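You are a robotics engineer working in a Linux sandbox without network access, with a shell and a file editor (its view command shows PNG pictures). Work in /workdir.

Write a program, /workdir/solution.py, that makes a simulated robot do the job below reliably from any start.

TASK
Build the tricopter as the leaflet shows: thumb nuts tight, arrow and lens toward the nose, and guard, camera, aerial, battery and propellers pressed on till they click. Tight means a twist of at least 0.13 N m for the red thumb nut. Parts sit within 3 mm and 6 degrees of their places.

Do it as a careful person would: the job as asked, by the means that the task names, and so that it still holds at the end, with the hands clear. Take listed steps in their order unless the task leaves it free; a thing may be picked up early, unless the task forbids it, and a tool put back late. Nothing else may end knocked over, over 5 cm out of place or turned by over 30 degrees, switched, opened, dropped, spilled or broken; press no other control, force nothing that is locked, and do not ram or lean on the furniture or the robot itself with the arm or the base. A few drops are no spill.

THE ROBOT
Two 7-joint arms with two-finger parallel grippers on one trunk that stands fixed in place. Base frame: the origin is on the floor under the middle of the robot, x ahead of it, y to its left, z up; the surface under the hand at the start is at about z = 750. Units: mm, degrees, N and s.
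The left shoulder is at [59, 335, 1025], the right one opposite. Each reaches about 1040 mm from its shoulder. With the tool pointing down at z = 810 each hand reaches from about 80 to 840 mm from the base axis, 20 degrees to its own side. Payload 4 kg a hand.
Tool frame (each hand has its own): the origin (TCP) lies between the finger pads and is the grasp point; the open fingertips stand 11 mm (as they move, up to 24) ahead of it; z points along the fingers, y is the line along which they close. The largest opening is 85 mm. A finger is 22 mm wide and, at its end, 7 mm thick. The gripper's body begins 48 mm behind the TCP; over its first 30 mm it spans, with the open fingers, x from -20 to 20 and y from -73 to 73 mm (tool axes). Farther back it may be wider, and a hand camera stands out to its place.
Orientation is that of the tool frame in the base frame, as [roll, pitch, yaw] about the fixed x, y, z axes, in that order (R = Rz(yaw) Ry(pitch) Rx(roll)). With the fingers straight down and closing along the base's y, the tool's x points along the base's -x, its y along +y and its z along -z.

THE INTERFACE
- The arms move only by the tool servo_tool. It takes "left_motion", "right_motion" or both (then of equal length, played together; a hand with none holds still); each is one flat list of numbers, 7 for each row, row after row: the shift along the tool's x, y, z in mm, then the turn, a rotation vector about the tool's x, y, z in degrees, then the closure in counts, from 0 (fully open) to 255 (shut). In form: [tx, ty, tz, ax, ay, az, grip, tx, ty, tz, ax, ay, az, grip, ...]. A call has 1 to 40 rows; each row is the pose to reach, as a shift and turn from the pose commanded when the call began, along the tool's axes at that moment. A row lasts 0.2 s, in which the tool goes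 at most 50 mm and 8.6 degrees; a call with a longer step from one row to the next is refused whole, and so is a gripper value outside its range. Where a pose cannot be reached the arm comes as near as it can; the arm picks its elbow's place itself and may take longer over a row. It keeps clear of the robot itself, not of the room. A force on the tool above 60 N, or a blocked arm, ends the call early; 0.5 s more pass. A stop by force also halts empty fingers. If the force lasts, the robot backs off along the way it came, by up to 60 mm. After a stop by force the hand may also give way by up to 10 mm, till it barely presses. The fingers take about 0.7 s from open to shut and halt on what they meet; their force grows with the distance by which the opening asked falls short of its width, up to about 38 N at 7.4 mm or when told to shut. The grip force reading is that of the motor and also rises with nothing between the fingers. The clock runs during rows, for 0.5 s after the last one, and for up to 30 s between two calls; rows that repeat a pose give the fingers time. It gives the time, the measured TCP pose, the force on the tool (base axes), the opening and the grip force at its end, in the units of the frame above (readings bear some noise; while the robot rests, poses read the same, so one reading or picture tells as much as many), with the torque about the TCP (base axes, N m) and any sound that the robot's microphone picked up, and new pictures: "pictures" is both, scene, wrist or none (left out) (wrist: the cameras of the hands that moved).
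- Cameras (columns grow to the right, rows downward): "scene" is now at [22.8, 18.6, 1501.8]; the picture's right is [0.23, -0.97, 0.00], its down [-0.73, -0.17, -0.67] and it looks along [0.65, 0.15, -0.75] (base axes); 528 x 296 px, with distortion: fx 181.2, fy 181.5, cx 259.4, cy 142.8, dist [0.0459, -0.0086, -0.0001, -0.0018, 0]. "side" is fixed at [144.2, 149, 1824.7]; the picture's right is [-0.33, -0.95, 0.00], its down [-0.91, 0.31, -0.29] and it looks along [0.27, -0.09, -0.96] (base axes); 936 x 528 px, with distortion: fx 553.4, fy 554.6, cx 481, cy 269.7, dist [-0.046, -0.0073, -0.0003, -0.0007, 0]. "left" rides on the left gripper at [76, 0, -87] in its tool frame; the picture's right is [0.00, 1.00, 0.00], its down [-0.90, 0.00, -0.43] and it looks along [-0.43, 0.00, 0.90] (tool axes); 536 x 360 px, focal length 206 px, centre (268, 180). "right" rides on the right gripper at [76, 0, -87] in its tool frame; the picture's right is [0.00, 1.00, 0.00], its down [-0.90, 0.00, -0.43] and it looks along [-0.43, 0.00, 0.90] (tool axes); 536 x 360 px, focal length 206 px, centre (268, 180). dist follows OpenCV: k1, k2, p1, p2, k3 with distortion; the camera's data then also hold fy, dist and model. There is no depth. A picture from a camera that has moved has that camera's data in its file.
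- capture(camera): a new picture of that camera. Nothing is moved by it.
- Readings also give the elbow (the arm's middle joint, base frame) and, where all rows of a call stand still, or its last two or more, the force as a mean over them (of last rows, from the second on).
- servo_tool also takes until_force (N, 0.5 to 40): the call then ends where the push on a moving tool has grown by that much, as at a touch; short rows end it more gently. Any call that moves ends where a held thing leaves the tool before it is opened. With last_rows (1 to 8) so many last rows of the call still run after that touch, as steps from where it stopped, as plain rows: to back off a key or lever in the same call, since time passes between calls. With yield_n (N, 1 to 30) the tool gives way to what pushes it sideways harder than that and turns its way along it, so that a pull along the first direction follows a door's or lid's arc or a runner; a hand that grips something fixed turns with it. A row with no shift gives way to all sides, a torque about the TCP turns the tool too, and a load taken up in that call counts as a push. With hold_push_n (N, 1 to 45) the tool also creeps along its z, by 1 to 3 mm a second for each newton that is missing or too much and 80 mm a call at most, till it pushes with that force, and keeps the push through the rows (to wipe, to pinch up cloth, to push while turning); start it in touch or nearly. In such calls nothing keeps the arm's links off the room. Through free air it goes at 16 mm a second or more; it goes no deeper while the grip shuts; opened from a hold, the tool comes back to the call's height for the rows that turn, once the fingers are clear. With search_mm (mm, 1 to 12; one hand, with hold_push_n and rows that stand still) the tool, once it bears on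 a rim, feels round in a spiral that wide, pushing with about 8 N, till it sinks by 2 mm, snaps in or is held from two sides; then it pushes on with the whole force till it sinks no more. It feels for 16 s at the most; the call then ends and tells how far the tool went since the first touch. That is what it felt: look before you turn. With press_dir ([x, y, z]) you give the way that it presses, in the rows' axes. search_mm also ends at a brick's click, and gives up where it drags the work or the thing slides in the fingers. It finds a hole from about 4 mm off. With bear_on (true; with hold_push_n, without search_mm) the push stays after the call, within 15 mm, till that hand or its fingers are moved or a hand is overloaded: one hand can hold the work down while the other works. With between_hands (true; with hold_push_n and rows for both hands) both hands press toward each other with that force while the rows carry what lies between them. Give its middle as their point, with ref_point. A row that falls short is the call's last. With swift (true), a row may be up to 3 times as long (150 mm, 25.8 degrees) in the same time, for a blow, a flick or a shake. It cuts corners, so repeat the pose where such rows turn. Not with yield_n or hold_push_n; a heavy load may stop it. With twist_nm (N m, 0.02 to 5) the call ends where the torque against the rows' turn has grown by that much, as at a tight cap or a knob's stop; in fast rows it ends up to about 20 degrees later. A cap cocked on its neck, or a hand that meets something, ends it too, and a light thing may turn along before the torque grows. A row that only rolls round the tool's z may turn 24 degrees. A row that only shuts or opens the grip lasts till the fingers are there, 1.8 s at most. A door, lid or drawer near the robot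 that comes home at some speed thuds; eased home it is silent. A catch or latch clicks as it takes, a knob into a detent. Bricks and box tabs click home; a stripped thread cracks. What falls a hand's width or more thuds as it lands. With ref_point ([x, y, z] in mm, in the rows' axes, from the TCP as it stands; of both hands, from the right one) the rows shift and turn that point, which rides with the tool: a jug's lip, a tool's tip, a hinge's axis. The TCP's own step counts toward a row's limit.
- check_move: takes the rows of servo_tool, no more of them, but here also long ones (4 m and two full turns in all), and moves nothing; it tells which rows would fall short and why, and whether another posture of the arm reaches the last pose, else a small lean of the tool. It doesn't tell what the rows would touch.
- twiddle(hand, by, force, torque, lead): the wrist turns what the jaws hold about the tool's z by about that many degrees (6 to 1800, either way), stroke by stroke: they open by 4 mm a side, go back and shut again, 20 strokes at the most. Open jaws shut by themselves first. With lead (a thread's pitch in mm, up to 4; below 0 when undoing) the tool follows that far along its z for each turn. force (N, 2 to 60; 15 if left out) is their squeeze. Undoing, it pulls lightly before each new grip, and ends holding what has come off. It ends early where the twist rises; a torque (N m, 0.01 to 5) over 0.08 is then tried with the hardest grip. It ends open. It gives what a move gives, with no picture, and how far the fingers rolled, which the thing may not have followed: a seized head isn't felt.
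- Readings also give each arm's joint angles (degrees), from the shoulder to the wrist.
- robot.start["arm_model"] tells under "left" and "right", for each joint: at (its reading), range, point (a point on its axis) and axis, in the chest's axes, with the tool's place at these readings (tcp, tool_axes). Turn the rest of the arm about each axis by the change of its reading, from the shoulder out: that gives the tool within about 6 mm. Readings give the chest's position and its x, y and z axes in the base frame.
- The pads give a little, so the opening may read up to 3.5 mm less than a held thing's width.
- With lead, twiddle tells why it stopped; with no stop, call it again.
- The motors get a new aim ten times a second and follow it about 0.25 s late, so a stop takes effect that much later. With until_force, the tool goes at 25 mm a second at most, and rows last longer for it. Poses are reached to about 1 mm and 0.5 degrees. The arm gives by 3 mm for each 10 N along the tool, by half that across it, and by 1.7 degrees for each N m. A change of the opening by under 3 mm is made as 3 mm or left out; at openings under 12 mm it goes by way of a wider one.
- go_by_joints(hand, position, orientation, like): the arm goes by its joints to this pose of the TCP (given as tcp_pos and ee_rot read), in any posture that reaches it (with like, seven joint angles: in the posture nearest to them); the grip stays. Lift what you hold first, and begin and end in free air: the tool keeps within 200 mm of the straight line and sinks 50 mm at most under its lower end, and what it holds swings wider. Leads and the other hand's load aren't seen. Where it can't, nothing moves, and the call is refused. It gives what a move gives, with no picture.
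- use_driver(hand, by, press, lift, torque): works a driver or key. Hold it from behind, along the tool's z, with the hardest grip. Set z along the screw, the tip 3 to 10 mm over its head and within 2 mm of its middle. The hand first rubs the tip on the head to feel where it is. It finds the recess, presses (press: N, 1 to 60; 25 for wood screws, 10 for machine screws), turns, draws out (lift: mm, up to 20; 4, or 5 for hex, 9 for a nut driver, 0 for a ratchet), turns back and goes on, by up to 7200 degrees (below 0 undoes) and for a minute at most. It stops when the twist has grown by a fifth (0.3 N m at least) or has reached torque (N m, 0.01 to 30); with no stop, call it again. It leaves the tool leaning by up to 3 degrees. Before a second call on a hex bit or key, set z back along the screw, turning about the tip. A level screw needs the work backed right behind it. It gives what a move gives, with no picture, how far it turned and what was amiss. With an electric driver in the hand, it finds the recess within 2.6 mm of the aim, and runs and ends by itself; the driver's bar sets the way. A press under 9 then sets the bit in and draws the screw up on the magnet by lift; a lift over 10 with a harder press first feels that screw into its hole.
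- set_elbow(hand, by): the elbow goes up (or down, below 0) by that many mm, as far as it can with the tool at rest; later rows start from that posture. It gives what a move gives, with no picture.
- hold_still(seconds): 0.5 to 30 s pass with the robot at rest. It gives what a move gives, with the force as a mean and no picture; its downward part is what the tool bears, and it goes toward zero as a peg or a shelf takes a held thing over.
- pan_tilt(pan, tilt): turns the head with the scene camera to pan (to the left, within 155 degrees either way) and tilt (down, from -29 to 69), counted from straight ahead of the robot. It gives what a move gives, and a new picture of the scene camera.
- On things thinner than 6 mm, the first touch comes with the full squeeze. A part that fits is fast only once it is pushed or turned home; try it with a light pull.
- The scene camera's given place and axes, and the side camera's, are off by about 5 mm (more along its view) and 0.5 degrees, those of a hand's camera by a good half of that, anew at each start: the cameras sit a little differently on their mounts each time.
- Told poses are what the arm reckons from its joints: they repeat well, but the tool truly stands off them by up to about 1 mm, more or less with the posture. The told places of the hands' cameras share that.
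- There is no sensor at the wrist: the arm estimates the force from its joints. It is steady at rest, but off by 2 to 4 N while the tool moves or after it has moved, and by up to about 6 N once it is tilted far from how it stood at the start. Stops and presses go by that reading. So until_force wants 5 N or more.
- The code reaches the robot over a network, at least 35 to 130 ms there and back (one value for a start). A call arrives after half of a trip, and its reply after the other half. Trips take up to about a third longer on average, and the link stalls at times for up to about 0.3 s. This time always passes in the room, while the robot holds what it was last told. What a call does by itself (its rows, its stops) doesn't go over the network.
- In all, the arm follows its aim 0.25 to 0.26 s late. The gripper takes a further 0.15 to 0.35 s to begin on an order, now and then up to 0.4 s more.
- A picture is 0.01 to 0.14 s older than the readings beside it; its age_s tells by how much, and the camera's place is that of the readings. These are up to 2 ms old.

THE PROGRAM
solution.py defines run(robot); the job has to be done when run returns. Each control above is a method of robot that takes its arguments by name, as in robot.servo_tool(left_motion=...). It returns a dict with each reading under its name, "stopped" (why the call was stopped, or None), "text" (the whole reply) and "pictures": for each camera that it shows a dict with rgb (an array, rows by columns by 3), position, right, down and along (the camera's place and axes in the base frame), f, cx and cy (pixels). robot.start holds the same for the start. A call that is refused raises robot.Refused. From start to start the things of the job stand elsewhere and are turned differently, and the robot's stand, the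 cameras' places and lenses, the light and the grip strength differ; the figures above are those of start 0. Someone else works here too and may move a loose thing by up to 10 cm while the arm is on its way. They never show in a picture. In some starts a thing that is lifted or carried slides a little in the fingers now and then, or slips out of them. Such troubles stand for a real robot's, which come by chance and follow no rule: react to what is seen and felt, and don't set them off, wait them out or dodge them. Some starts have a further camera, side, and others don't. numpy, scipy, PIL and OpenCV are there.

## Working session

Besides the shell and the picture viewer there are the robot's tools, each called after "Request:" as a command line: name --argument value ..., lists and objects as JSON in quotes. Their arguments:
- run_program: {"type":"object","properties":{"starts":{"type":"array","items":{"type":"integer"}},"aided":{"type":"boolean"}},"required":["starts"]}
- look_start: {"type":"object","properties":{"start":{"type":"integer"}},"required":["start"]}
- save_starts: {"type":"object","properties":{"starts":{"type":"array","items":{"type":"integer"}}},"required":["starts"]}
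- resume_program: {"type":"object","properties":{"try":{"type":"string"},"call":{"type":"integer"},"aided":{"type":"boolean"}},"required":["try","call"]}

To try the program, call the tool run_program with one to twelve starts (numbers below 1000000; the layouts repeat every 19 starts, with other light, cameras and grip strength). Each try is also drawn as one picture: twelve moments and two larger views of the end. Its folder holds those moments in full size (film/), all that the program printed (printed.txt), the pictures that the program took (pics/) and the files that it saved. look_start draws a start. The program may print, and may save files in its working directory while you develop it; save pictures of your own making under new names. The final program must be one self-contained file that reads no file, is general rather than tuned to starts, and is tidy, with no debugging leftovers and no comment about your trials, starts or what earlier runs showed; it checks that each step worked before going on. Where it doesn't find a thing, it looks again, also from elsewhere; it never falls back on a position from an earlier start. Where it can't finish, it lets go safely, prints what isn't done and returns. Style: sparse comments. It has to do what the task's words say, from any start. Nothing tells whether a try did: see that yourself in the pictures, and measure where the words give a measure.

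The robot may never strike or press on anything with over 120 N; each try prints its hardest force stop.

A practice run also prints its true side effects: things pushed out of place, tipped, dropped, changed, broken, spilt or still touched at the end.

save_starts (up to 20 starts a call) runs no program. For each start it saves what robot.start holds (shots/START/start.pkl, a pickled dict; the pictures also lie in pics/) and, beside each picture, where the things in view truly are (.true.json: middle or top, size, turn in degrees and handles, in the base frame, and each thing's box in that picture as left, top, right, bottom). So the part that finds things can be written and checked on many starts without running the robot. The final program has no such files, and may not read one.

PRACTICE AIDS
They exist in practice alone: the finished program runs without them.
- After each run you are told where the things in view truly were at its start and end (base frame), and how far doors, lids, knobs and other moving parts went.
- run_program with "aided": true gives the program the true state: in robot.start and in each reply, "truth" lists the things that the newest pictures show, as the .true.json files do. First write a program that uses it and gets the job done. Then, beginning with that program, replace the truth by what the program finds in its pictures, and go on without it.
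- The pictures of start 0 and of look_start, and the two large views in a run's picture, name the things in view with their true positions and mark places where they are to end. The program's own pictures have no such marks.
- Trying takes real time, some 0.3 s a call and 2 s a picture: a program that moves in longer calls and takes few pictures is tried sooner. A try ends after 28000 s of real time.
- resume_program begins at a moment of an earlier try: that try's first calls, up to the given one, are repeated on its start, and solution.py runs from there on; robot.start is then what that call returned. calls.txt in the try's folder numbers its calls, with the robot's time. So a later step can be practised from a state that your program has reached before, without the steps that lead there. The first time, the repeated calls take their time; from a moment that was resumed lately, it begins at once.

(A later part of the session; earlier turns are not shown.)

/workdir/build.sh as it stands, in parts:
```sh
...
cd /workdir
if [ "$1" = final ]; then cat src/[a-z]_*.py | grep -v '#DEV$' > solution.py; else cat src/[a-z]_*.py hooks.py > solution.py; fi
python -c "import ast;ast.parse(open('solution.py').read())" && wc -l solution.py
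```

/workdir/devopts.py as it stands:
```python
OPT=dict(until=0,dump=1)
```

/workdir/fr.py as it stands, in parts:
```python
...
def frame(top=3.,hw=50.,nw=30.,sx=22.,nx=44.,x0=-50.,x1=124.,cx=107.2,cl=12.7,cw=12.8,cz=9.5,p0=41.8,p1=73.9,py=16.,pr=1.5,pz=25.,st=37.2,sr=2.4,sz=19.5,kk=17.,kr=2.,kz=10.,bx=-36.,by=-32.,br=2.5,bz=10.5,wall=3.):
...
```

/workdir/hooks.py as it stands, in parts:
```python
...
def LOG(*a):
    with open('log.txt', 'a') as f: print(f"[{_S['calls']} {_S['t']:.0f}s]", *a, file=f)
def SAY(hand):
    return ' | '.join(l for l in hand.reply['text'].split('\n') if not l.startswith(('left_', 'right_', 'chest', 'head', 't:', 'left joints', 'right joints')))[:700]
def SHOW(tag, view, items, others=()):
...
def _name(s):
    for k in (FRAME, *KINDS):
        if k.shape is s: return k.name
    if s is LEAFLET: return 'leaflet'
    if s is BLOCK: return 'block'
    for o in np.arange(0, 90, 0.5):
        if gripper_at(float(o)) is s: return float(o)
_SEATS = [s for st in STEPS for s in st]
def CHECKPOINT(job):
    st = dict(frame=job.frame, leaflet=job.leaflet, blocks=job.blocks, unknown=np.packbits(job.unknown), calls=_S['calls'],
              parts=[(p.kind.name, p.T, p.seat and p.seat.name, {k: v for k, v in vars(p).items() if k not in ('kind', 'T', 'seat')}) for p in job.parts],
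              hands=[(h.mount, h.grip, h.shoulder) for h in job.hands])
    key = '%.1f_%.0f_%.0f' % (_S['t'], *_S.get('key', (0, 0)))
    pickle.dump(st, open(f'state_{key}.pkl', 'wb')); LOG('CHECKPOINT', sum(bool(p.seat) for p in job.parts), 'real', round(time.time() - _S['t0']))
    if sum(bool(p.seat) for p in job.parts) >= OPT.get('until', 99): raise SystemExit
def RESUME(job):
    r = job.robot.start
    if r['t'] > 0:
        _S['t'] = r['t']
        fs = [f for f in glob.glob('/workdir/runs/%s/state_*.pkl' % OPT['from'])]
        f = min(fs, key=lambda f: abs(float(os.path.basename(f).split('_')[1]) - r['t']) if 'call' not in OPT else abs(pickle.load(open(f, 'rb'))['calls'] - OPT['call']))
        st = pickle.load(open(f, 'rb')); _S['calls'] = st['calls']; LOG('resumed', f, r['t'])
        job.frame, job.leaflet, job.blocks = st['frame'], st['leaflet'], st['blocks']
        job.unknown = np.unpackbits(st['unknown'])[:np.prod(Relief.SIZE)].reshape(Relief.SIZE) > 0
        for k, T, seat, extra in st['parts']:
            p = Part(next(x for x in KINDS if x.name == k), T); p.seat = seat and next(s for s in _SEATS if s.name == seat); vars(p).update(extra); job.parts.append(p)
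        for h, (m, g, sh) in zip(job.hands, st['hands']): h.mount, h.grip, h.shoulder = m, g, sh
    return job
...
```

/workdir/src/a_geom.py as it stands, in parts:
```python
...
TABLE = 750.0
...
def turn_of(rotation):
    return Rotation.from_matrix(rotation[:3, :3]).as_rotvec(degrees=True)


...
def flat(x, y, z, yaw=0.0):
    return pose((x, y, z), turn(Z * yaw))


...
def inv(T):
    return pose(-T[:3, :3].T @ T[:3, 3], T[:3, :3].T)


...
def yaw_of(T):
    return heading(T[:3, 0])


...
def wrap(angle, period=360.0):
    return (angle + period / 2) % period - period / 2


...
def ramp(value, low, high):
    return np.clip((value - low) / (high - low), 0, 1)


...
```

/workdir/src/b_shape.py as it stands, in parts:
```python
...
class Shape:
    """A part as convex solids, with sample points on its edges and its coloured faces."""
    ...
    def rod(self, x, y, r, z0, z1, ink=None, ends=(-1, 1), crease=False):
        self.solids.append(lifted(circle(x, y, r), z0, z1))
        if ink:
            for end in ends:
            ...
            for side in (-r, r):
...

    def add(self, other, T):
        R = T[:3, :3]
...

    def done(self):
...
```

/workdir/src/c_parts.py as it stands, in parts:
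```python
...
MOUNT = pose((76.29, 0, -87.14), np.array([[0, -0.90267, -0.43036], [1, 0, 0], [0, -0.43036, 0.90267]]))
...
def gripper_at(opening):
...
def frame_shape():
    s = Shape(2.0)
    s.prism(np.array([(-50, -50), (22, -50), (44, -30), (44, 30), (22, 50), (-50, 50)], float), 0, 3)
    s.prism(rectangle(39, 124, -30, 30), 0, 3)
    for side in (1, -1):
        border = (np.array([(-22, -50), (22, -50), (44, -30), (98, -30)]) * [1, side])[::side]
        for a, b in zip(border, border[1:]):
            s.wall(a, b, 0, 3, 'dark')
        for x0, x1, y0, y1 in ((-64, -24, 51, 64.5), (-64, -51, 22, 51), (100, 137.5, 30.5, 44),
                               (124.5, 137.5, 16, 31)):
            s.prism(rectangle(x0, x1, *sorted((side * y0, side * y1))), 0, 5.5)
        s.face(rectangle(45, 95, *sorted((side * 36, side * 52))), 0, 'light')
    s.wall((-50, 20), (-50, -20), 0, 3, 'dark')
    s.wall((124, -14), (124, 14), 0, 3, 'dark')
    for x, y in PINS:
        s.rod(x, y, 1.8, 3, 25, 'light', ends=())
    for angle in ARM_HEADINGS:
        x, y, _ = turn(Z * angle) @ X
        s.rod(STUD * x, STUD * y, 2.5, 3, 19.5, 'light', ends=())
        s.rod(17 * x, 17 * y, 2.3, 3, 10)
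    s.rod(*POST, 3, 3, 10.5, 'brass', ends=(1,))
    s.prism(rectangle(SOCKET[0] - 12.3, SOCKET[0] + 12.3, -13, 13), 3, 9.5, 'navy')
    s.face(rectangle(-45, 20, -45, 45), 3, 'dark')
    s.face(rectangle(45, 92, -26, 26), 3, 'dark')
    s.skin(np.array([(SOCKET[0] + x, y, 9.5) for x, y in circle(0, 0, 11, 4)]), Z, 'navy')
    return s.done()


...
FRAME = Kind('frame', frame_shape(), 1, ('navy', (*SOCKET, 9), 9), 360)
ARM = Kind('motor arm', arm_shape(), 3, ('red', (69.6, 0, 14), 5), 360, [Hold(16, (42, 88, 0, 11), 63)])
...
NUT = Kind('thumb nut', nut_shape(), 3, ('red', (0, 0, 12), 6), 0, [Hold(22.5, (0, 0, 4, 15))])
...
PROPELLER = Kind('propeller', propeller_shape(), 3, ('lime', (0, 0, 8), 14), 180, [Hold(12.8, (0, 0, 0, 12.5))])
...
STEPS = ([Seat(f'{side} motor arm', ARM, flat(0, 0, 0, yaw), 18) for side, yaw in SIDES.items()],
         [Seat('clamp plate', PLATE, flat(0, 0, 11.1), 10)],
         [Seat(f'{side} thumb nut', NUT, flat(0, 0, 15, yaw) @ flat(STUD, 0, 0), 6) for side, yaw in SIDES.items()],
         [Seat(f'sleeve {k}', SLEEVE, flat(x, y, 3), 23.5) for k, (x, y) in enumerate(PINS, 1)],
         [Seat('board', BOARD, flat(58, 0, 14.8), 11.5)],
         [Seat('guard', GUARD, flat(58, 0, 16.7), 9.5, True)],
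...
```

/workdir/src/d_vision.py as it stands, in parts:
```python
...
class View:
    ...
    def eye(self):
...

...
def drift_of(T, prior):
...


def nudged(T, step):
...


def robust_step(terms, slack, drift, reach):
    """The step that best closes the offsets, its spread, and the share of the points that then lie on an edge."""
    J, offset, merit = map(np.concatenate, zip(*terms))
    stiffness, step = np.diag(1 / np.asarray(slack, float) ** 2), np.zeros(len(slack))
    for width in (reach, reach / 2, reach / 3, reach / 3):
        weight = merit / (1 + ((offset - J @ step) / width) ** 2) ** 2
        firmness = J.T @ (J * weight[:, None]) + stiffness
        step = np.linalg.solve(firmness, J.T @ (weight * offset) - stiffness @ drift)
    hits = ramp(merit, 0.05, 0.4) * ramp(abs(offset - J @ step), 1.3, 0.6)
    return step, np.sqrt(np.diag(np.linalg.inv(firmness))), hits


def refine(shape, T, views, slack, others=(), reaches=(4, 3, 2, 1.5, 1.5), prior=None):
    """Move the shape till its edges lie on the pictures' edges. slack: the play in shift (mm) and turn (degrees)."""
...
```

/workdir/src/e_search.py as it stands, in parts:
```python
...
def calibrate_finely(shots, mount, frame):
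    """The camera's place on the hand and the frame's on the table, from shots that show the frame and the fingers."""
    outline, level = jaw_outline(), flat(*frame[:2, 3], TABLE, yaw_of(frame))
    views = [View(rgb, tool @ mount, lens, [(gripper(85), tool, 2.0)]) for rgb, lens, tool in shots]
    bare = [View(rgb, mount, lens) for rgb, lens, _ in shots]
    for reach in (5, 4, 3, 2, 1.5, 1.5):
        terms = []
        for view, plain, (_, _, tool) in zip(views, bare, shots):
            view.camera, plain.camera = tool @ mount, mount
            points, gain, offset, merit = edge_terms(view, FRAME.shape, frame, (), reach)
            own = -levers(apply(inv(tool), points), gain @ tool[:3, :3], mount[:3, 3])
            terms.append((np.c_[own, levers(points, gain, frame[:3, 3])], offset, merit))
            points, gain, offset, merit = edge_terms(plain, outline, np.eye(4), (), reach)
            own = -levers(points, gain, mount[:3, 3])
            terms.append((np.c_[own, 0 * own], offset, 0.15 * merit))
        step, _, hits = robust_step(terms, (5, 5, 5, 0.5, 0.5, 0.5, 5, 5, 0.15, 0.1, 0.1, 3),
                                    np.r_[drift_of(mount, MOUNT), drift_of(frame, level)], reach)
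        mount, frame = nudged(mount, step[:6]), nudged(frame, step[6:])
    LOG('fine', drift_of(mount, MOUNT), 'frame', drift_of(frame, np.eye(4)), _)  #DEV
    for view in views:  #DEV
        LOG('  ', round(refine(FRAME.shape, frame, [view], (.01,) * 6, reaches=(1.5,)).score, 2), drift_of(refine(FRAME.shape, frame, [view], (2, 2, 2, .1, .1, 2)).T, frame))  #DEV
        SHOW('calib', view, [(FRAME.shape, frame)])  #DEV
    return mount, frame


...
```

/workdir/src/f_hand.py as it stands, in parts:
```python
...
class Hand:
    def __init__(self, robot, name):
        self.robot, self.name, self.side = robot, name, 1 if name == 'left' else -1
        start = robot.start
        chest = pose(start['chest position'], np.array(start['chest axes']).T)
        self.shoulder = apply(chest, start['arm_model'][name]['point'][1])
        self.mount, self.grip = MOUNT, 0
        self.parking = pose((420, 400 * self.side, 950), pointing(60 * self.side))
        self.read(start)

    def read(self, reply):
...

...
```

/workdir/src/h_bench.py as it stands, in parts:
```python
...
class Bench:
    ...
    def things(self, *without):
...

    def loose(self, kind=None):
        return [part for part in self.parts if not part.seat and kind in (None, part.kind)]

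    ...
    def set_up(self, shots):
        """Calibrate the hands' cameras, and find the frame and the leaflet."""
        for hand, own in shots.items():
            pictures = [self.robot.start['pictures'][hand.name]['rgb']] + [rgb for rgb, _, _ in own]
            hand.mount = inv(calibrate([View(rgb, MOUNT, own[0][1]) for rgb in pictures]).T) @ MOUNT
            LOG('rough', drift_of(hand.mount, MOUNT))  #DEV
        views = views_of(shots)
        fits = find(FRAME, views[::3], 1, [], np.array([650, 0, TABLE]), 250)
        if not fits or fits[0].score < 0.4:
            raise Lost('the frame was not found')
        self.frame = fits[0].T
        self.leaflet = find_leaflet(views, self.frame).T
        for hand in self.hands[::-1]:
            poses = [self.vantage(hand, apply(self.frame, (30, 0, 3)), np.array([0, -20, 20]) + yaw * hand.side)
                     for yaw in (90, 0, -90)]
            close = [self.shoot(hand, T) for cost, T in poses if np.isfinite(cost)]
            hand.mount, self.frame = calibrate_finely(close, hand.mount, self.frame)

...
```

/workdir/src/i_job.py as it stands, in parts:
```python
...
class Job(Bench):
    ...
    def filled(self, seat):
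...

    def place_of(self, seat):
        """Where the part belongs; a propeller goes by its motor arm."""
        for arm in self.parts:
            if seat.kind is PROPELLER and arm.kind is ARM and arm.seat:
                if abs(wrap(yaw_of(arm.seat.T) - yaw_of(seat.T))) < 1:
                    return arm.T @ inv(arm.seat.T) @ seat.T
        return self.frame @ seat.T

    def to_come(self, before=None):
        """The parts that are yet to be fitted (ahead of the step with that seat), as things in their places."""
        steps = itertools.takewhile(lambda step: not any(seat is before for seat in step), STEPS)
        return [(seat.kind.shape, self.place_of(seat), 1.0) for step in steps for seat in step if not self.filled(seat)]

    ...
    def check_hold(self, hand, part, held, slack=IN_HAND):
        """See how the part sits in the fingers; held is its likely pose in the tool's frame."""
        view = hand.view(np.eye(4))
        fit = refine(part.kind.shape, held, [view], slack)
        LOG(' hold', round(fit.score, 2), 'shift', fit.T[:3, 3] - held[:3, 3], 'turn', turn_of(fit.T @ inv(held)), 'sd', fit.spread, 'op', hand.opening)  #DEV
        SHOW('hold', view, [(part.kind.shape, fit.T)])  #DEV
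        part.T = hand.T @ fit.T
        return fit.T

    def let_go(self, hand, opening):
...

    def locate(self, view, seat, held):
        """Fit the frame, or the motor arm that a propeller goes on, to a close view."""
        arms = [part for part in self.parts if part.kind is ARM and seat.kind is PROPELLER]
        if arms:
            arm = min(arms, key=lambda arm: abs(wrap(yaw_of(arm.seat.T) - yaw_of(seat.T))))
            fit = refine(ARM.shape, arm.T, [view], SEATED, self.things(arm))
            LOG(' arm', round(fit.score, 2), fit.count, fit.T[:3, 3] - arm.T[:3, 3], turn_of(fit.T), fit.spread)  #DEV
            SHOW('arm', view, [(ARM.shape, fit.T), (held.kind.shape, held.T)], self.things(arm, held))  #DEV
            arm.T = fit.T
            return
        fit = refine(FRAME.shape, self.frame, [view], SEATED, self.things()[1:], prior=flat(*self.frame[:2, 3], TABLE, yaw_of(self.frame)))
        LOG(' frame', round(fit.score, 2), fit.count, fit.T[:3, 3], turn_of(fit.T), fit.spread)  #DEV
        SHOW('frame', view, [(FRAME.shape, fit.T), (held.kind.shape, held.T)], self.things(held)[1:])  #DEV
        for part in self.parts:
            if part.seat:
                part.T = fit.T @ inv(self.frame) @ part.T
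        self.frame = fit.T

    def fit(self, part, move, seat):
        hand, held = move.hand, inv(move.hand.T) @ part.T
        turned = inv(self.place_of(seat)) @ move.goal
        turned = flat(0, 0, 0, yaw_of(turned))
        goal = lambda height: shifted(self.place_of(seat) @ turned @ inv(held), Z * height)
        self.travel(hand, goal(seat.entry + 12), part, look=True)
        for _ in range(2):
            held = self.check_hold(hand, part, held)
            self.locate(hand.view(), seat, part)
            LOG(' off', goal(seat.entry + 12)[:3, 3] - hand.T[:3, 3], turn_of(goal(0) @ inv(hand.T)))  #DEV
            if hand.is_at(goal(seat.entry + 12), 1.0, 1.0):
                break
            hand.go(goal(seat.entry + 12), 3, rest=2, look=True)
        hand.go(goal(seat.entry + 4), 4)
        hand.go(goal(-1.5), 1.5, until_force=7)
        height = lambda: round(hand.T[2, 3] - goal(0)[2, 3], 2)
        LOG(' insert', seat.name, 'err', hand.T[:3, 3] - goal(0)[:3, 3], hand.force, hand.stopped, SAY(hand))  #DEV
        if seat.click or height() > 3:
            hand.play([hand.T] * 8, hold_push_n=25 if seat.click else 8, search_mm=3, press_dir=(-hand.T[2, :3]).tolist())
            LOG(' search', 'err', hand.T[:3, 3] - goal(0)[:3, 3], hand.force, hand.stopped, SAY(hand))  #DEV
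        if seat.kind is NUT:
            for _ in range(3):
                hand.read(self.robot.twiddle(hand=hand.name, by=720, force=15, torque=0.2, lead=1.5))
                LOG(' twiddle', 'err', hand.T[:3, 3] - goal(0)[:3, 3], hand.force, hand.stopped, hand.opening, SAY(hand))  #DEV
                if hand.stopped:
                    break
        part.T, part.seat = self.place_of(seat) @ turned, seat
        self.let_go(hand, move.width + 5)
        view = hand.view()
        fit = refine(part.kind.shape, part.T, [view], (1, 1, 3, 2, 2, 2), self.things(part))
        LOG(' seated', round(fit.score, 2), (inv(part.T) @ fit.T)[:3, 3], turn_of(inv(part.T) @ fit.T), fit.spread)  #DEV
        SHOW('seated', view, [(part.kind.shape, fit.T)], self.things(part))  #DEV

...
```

View /tmp/a.png

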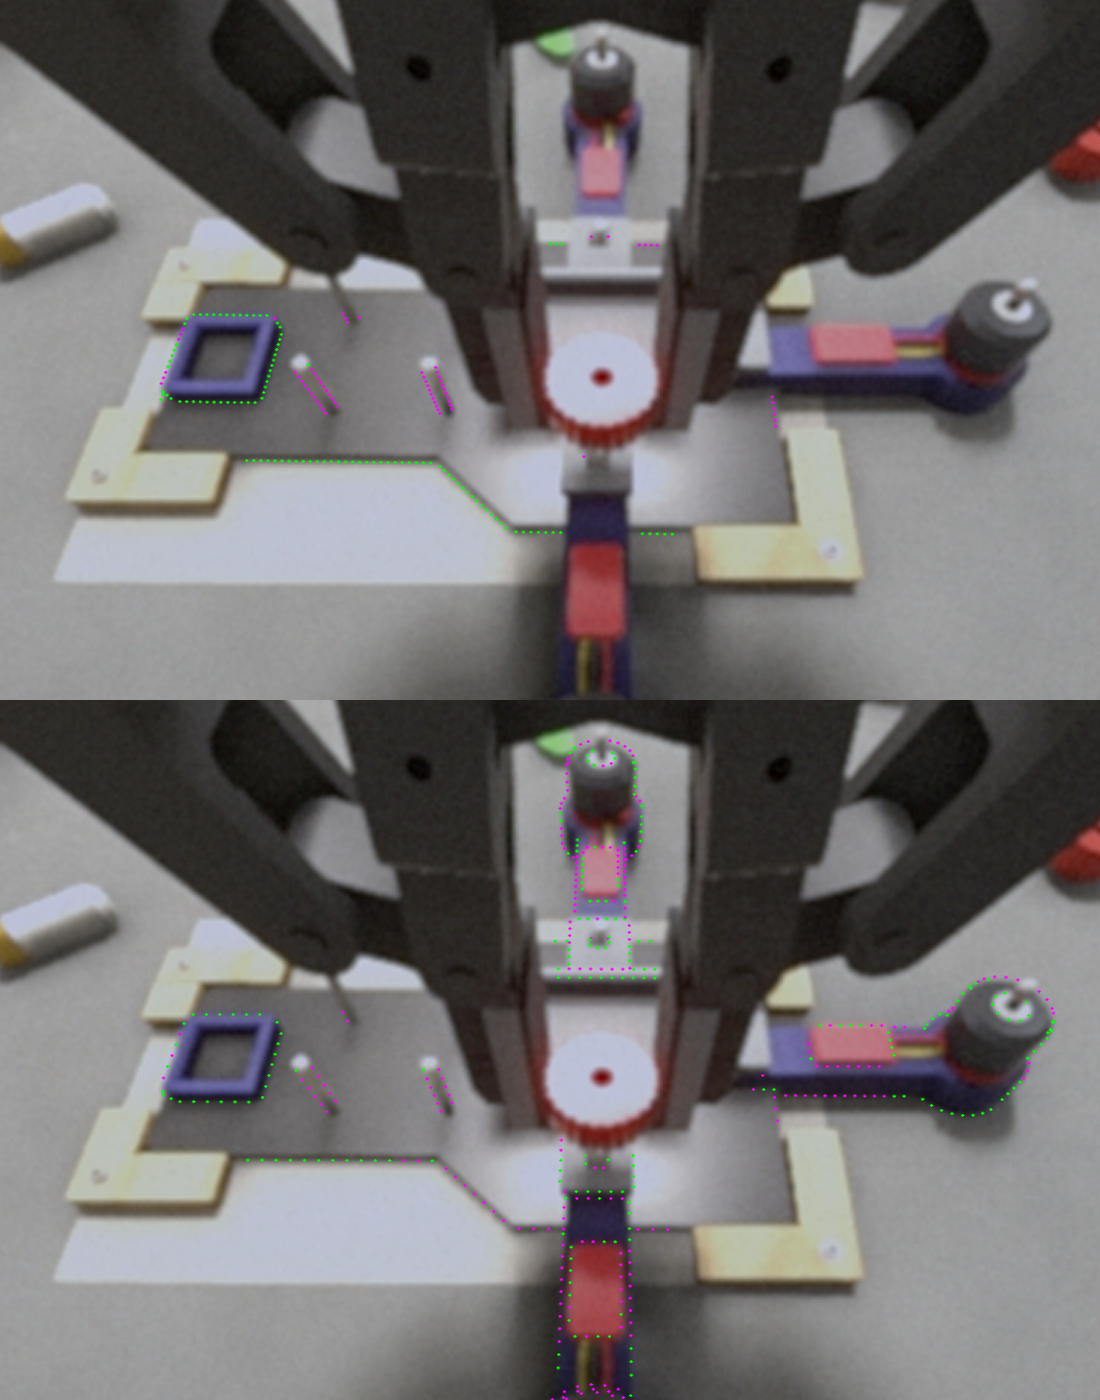

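```bash
cd /workdir && python - <<'E'
p='src/c_parts.py';s=open(p).read()
s=s.replace("s.rod(x, y, 1.8, 3, 25, 'light', ends=())","s.rod(x, y, 1.8, 3, 25, 'any', ends=())").replace("2.5, 3, 19.5, 'light', ends=())","2.5, 3, 19.5, 'any', ends=())")
open(p,'w').write(s)
p='src/e_search.py';s=open(p).read()
s=s.replace("LOG('fine', drift_of(mount, MOUNT), 'frame', drift_of(frame, np.eye(4)), _)  #DEV","LOG('fine', drift_of(mount, MOUNT), 'frame', drift_of(frame, np.eye(4)))  #DEV")
s=s.replace("        SHOW('calib', view, [(FRAME.shape, frame)])  #DEV\n","")
open(p,'w').write(s)
p='src/h_bench.py';s=open(p).read()
s=s.replace("hand.mount, self.frame = calibrate_finely(close, hand.mount, self.frame)","hand.mount, hand.frame = calibrate_finely(close, hand.mount, self.frame)\n            self.frame = hand.frame")
s=s.replace('''    def loose(self''','''    def move_frame(self, T):
        for part in self.parts:
            if part.seat:
                part.T = T @ inv(self.frame) @ part.T
        self.frame = T

    def loose(self''')
open(p,'w').write(s)
p='src/f_hand.py';s=open(p).read()
s=s.replace("self.mount, self.grip = MOUNT, 0\n","self.mount, self.frame, self.grip = MOUNT, None, 0\n")
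open(p,'w').write(s)
p='src/d_vision.py';s=open(p).read()
s=s.replace('''def robust_step(''','''def toward(T, fit):
    """T moved toward a fit, by as much as that is to be trusted."""
    return nudged(T, drift_of(fit.T, T) * 0.85 * ramp(fit.edges * min(1.0, fit.count / 40), 0.3, 0.8))


def robust_step(''')
open(p,'w').write(s)
p='hooks.py';s=open(p).read()
s=s.replace("hands=[(h.mount, h.grip, h.shoulder) for h in job.hands]","hands=[(h.mount, h.grip, h.shoulder, h.frame) for h in job.hands]")
s=s.replace("for h, (m, g, sh) in zip(job.hands, st['hands']): h.mount, h.grip, h.shoulder = m, g, sh","for h, v in zip(job.hands, st['hands']): h.mount, h.grip, h.shoulder, h.frame = (*v, job.frame)[:4]")
s=s.replace("    for o in np.arange(0, 90, 0.5):\n        if gripper_at(float(o)) is s: return float(o)","    if len(s.solids) == 11: return float(round(2 * s.solids[0][:, 1].__abs__().min() * 2) / 2)\n    return 'frame'")
open(p,'w').write(s)

p='src/i_job.py';s=open(p).read()
a=s.index("    def locate(self");b=s.index("    def fit(self")
s=s[:a]+'''    def locate(self, hand, seat, held):
        """Fit what is built so far, or the motor arm that a propeller goes on, to the hand's view."""
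        view = hand.view()
        if seat.kind is PROPELLER:
            arm = self.arm_under(seat)
            fit = refine(ARM.shape, arm.T, [view], (1, 1, 0.5, 0.2, 0.2, 1), self.things(arm))
            LOG(' arm', round(fit.edges, 2), fit.count, drift_of(fit.T, arm.T), fit.spread)  #DEV
            SHOW('arm', view, [(ARM.shape, fit.T), (held.kind.shape, held.T)], self.things(arm, held))  #DEV
            arm.T = toward(arm.T, fit)
            return
        built, firm = Shape(), [part for part in self.parts if part.seat and part.kind not in (ARM, PROPELLER)]
        built.add(FRAME.shape, np.eye(4))
        for part in firm:
            built.add(part.kind.shape, inv(self.frame) @ part.T)
        fit = refine(built.done(), self.frame, [view], (1, 1, 0.5, 0.2, 0.2, 0.7), self.things(*firm)[1:], (3, 2, 1.5, 1.5),
                     flat(*self.frame[:2, 3], TABLE, yaw_of(self.frame)))
        LOG(' frame', round(fit.edges, 2), fit.count, drift_of(fit.T, self.frame), fit.spread[[0, 1, 2, 5]])  #DEV
        SHOW('frame', view, [(built, fit.T), (held.kind.shape, held.T)], self.things(held, *firm)[1:])  #DEV
        T = toward(self.frame, fit)
        hand.frame = flat(*T[:3, 3], yaw_of(T))
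        self.move_frame(hand.frame)

'''+s[b:]
a=s.index("    def place_of(self");b=s.index("    def to_come(self")
s=s[:a]+'''    def arm_under(self, seat):
        return self.filled(min(STEPS[0], key=lambda other: abs(wrap(yaw_of(other.T) - yaw_of(seat.T)))))

    def place_of(self, seat):
        """Where the part belongs; a propeller goes by its motor arm."""
        arm = seat.kind is PROPELLER and self.arm_under(seat)
        return arm.T @ inv(arm.seat.T) @ seat.T if arm else self.frame @ seat.T

'''+s[b:]
s=s.replace("self.locate(hand.view(), seat, part)","self.locate(hand, seat, part)")
s=s.replace('''        turned = flat(0, 0, 0, yaw_of(turned))
''','''        turned = flat(0, 0, 0, yaw_of(turned))
        self.move_frame(hand.frame)
''')
s=s.replace('''        part.T = hand.T @ fit.T
        return fit.T
''','''        held = toward(held, fit)
        part.T = hand.T @ held
        return held
''')
s=s.replace("LOG(' hold', round(fit.score, 2), 'shift', fit.T[:3, 3] - held[:3, 3], 'turn', turn_of(fit.T @ inv(held)), 'sd', fit.spread, 'op', hand.opening)","LOG(' hold', round(fit.edges, 2), round(fit.colour, 2), fit.count, drift_of(fit.T, held), 'op', hand.opening)")
s=s.replace("if seat.click or height() > 3:","if seat.click or height() > 3 + 4 * (seat.kind is NUT):")
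s=s.replace("by=720, force=15, torque=0.2, lead=1.5","by=1440, force=15, torque=0.2, lead=0.8")
s=s.replace("LOG(' seated', round(fit.score, 2), (inv(part.T) @ fit.T)[:3, 3], turn_of(inv(part.T) @ fit.T), fit.spread)","LOG(' seated', round(fit.edges, 2), round(fit.colour, 2), drift_of(fit.T, part.T), fit.spread[:3])")
open(p,'w').write(s)
p='hooks.py';s=open(p).read()
s=s.replace("    return ' | '.join(l for l","    return ' | '.join(l[:260] for l").replace("'left joints', 'right joints')","'left joints', 'right joints', 'stopped')")
open(p,'w').write(s)
E
echo "OPT=dict(until=99,dump=1)" > devopts.py; ./build.sh
```

```text
1665 solution.py
```

Request:
run_program --starts '[17,2,7]'

```text
start 17: the program ran to its end; ended at 115 s after 21 calls; force stops 0; side effects: none; picture: runs/010_start17/film.png
truly, at the start (base frame, mm): motor arm middle [500.0, 298.0, 768.0], turned 177.0 degrees; motor arm middle [413.0, 104.0, 768.0], turned -96.0 degrees; motor arm middle [548.0, 179.0, 768.0], turned -144.0 degrees; clamp plate middle [669.0, 223.0, 756.0], turned -178.0 degrees; damper sleeve middle [736.0, 84.0, 756.0], turned 116.0 degrees; damper sleeve middle [634.0, 140.0, 756.0], turned 38.0 degrees; damper sleeve middle [692.0, -391.0, 756.0], turned -9.0 degrees; damper sleeve middle [428.0, -167.0, 756.0], turned -69.0 degrees; flight board middle [725.0, -232.0, 764.0], turned -122.0 degrees; red thumb nut middle [383.0, -110.0, 757.0], turned 171.0 degrees; red thumb nut middle [426.0, 203.0, 757.0], turned -54.0 degrees; red thumb nut middle [727.0, -161.0, 757.0], turned -22.0 degrees; board guard middle [639.0, -330.0, 760.0], turned -139.0 degrees; small camera middle [499.0, -153.0, 760.0], turned 139.0 degrees; flight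 battery middle [422.0, -243.0, 759.0], turned 154.0 degrees; stub aerial middle [731.0, -74.0, 756.0], turned -143.0 degrees
truly, at the end (base frame, mm): motor arm middle [500.0, 298.0, 768.0], turned 177.0 degrees; motor arm middle [382.0, 27.0, 768.0], turned -97.0 degrees; motor arm middle [548.0, 179.0, 768.0], turned -144.0 degrees; clamp plate middle [669.0, 223.0, 756.0], turned -178.0 degrees; damper sleeve middle [736.0, 84.0, 756.0], turned 116.0 degrees; damper sleeve middle [634.0, 140.0, 756.0], turned 38.0 degrees; damper sleeve middle [692.0, -391.0, 756.0], turned -9.0 degrees; damper sleeve middle [428.0, -167.0, 756.0], turned -69.0 degrees; flight board middle [725.0, -232.0, 764.0], turned -122.0 degrees; red thumb nut middle [383.0, -110.0, 757.0], turned 171.0 degrees; red thumb nut middle [426.0, 203.0, 757.0], turned -54.0 degrees; red thumb nut middle [727.0, -161.0, 757.0], turned -22.0 degrees; board guard middle [639.0, -330.0, 760.0], turned -139.0 degrees; small camera middle [499.0, -153.0, 760.0], turned 139.0 degrees; flight battery middle [422.0, -243.0, 759.0], turned 154.0 degrees; stub aerial middle [731.0, -74.0, 756.0], turned -143.0 degrees
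 in run
    try: _run(_Robot(robot))
         ~~~~^^^^^^^^^^^^^^^
  File "solution.py", line 1594, in run
    job.build()
    ~~~~~~~~~^^
  File "solution.py", line 1588, in build
    self.advance(seats)
    ~~~~~~~~~~~~^^^^^^^
  File "solution.py", line 1443, in advance
    if self.fetch(part, move):
       ~~~~~~~~~~^^^^^^^^^^^^
  File "solution.py", line 1478, in fetch
    self.relocate(part, hand.view())
    ~~~~~~~~~~~~~^^^^^^^^^^^^^^^^^^^
  File "solution.py", line 1468, in relocate
    raise Lost(f'the {kind.name} is not where it was')
<run_path>.Lost: the motor arm is not where it was

start 2: the program ran to its end; ended at 1016 s after 174 calls; force stops 0; side effects: none; picture: runs/010_start2/film.png
truly, at the start (base frame, mm): motor arm middle [547.0, 185.0, 768.0], turned 173.0 degrees; motor arm middle [487.0, 314.0, 768.0], turned -73.0 degrees; motor arm middle [413.0, 197.0, 768.0], turned -18.0 degrees; clamp plate middle [607.0, 363.0, 756.0], turned 180.0 degrees; damper sleeve middle [457.0, 8.0, 756.0], turned 167.0 degrees; damper sleeve middle [711.0, -124.0, 756.0], turned 140.0 degrees; damper sleeve middle [602.0, 268.0, 756.0], turned -66.0 degrees; damper sleeve middle [719.0, -196.0, 756.0], turned 25.0 degrees; flight board middle [651.0, -85.0, 764.0], turned -110.0 degrees; red thumb nut middle [418.0, 318.0, 757.0], turned -101.0 degrees; red thumb nut middle [681.0, 259.0, 757.0], turned -113.0 degrees; red thumb nut middle [694.0, 356.0, 757.0], turned 141.0 degrees; board guard middle [649.0, -208.0, 760.0], turned 176.0 degrees; small camera middle [808.0, -249.0, 760.0], turned 123.0 degrees; flight battery middle [564.0, -129.0, 759.0], turned -79.0 degrees; stub aerial middle [636.0, -11.0, 756.0], turned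 82.0 degrees
truly, at the end (base frame, mm): motor arm middle [486.0, 81.0, 769.0], turned 180.0 degrees; motor arm middle [551.0, 146.0, 768.0], turned 91.0 degrees; motor arm middle [552.0, 15.0, 768.0], turned -89.0 degrees; damper sleeve middle [626.0, 65.0, 760.0], turned -177.0 degrees; damper sleeve middle [593.0, 96.0, 760.0], turned -97.0 degrees; damper sleeve middle [594.0, 64.0, 760.0], turned 12.0 degrees; flight board middle [610.0, 80.0, 770.0], turned -90.0 degrees; red thumb nut middle [514.0, 80.0, 774.0], turned -5.0 degrees; red thumb nut middle [552.0, 43.0, 773.0], turned 131.0 degrees; red thumb nut middle [551.0, 117.0, 774.0], turned -86.0 degrees; board guard middle [609.0, 80.0, 778.0], turned 180.0 degrees; small camera middle [808.0, -249.0, 760.0], turned 123.0 degrees; flight battery middle [564.0, -129.0, 759.0], turned -79.0 degrees; stub aerial middle [411.0, -100.0, 768.0], turned 82.0 degrees; green propeller middle [544.0, -56.0, 757.0], turned 169.0 degrees; green propeller middle [417.0, 100.0, 757.0], turned -150.0 degrees
n
    try: _run(_Robot(robot))
         ~~~~^^^^^^^^^^^^^^^
  File "solution.py", line 1594, in run
    job.build()
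    ~~~~~~~~~^^
  File "solution.py", line 1588, in build
    self.advance(seats)
    ~~~~~~~~~~~~^^^^^^^
  File "solution.py", line 1440, in advance
    return self.shift(part, aside)
           ~~~~~~~~~~^^^^^^^^^^^^^
  File "solution.py", line 1521, in shift
    self.relocate(part, hand.view())
    ~~~~~~~~~~~~~^^^^^^^^^^^^^^^^^^^
  File "solution.py", line 1468, in relocate
    raise Lost(f'the {kind.name} is not where it was')
<run_path>.Lost: the aerial is not where it was

start 7: the program ran to its end; ended at 239 s after 61 calls; force stops 0; side effects: none; picture: runs/010_start7/film.png
truly, at the start (base frame, mm): motor arm middle [379.0, 227.0, 768.0], turned 98.0 degrees; motor arm middle [427.0, 368.0, 768.0], turned -76.0 degrees; motor arm middle [566.0, 222.0, 768.0], turned 107.0 degrees; clamp plate middle [694.0, 227.0, 756.0], turned 73.0 degrees; damper sleeve middle [564.0, -138.0, 756.0], turned 58.0 degrees; damper sleeve middle [754.0, -84.0, 756.0], turned -162.0 degrees; damper sleeve middle [762.0, 312.0, 756.0], turned 10.0 degrees; damper sleeve middle [694.0, -122.0, 756.0], turned 85.0 degrees; flight board middle [568.0, -48.0, 764.0], turned -111.0 degrees; red thumb nut middle [585.0, 365.0, 757.0], turned -139.0 degrees; red thumb nut middle [467.0, 233.0, 757.0], turned 115.0 degrees; red thumb nut middle [656.0, 385.0, 757.0], turned -107.0 degrees; board guard middle [643.0, -46.0, 760.0], turned -16.0 degrees; small camera middle [476.0, -41.0, 760.0], turned 23.0 degrees; flight battery middle [513.0, -207.0, 759.0], turned -110.0 degrees; stub aerial middle [442.0, 49.0, 756.0], turned -84.0 degrees
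truly, at the end (base frame, mm): motor arm middle [551.0, 15.0, 774.0], turned -90.0 degrees; motor arm middle [427.0, 368.0, 768.0], turned -76.0 degrees; motor arm middle [551.0, 145.0, 768.0], turned 90.0 degrees; clamp plate middle [694.0, 227.0, 756.0], turned 73.0 degrees; damper sleeve middle [564.0, -138.0, 756.0], turned 58.0 degrees; damper sleeve middle [754.0, -84.0, 756.0], turned -162.0 degrees; damper sleeve middle [762.0, 312.0, 756.0], turned 10.0 degrees; damper sleeve middle [694.0, -122.0, 756.0], turned 85.0 degrees; flight board middle [491.0, -119.0, 754.0], turned -111.0 degrees; red thumb nut middle [585.0, 365.0, 757.0], turned -139.0 degrees; red thumb nut middle [467.0, 233.0, 757.0], turned 115.0 degrees; red thumb nut middle [656.0, 385.0, 757.0], turned -107.0 degrees; board guard middle [643.0, -46.0, 760.0], turned -16.0 degrees; small camera middle [476.0, -41.0, 760.0], turned 23.0 degrees; flight battery middle [513.0, -207.0, 759.0], turned -110.0 degrees; stub aerial middle [430.0, 149.0, 768.0], turned -36.0 degrees
 in run
    try: _run(_Robot(robot))
         ~~~~^^^^^^^^^^^^^^^
  File "solution.py", line 1594, in run
    job.build()
    ~~~~~~~~~^^
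  File "solution.py", line 1588, in build
    self.advance(seats)
    ~~~~~~~~~~~~^^^^^^^
  File "solution.py", line 1443, in advance
    if self.fetch(part, move):
       ~~~~~~~~~~^^^^^^^^^^^^
  File "solution.py", line 1478, in fetch
    self.relocate(part, hand.view())
    ~~~~~~~~~~~~~^^^^^^^^^^^^^^^^^^^
  File "solution.py", line 1468, in relocate
    raise Lost(f'the {kind.name} is not where it was')
<run_path>.Lost: the motor arm is not where it was
```

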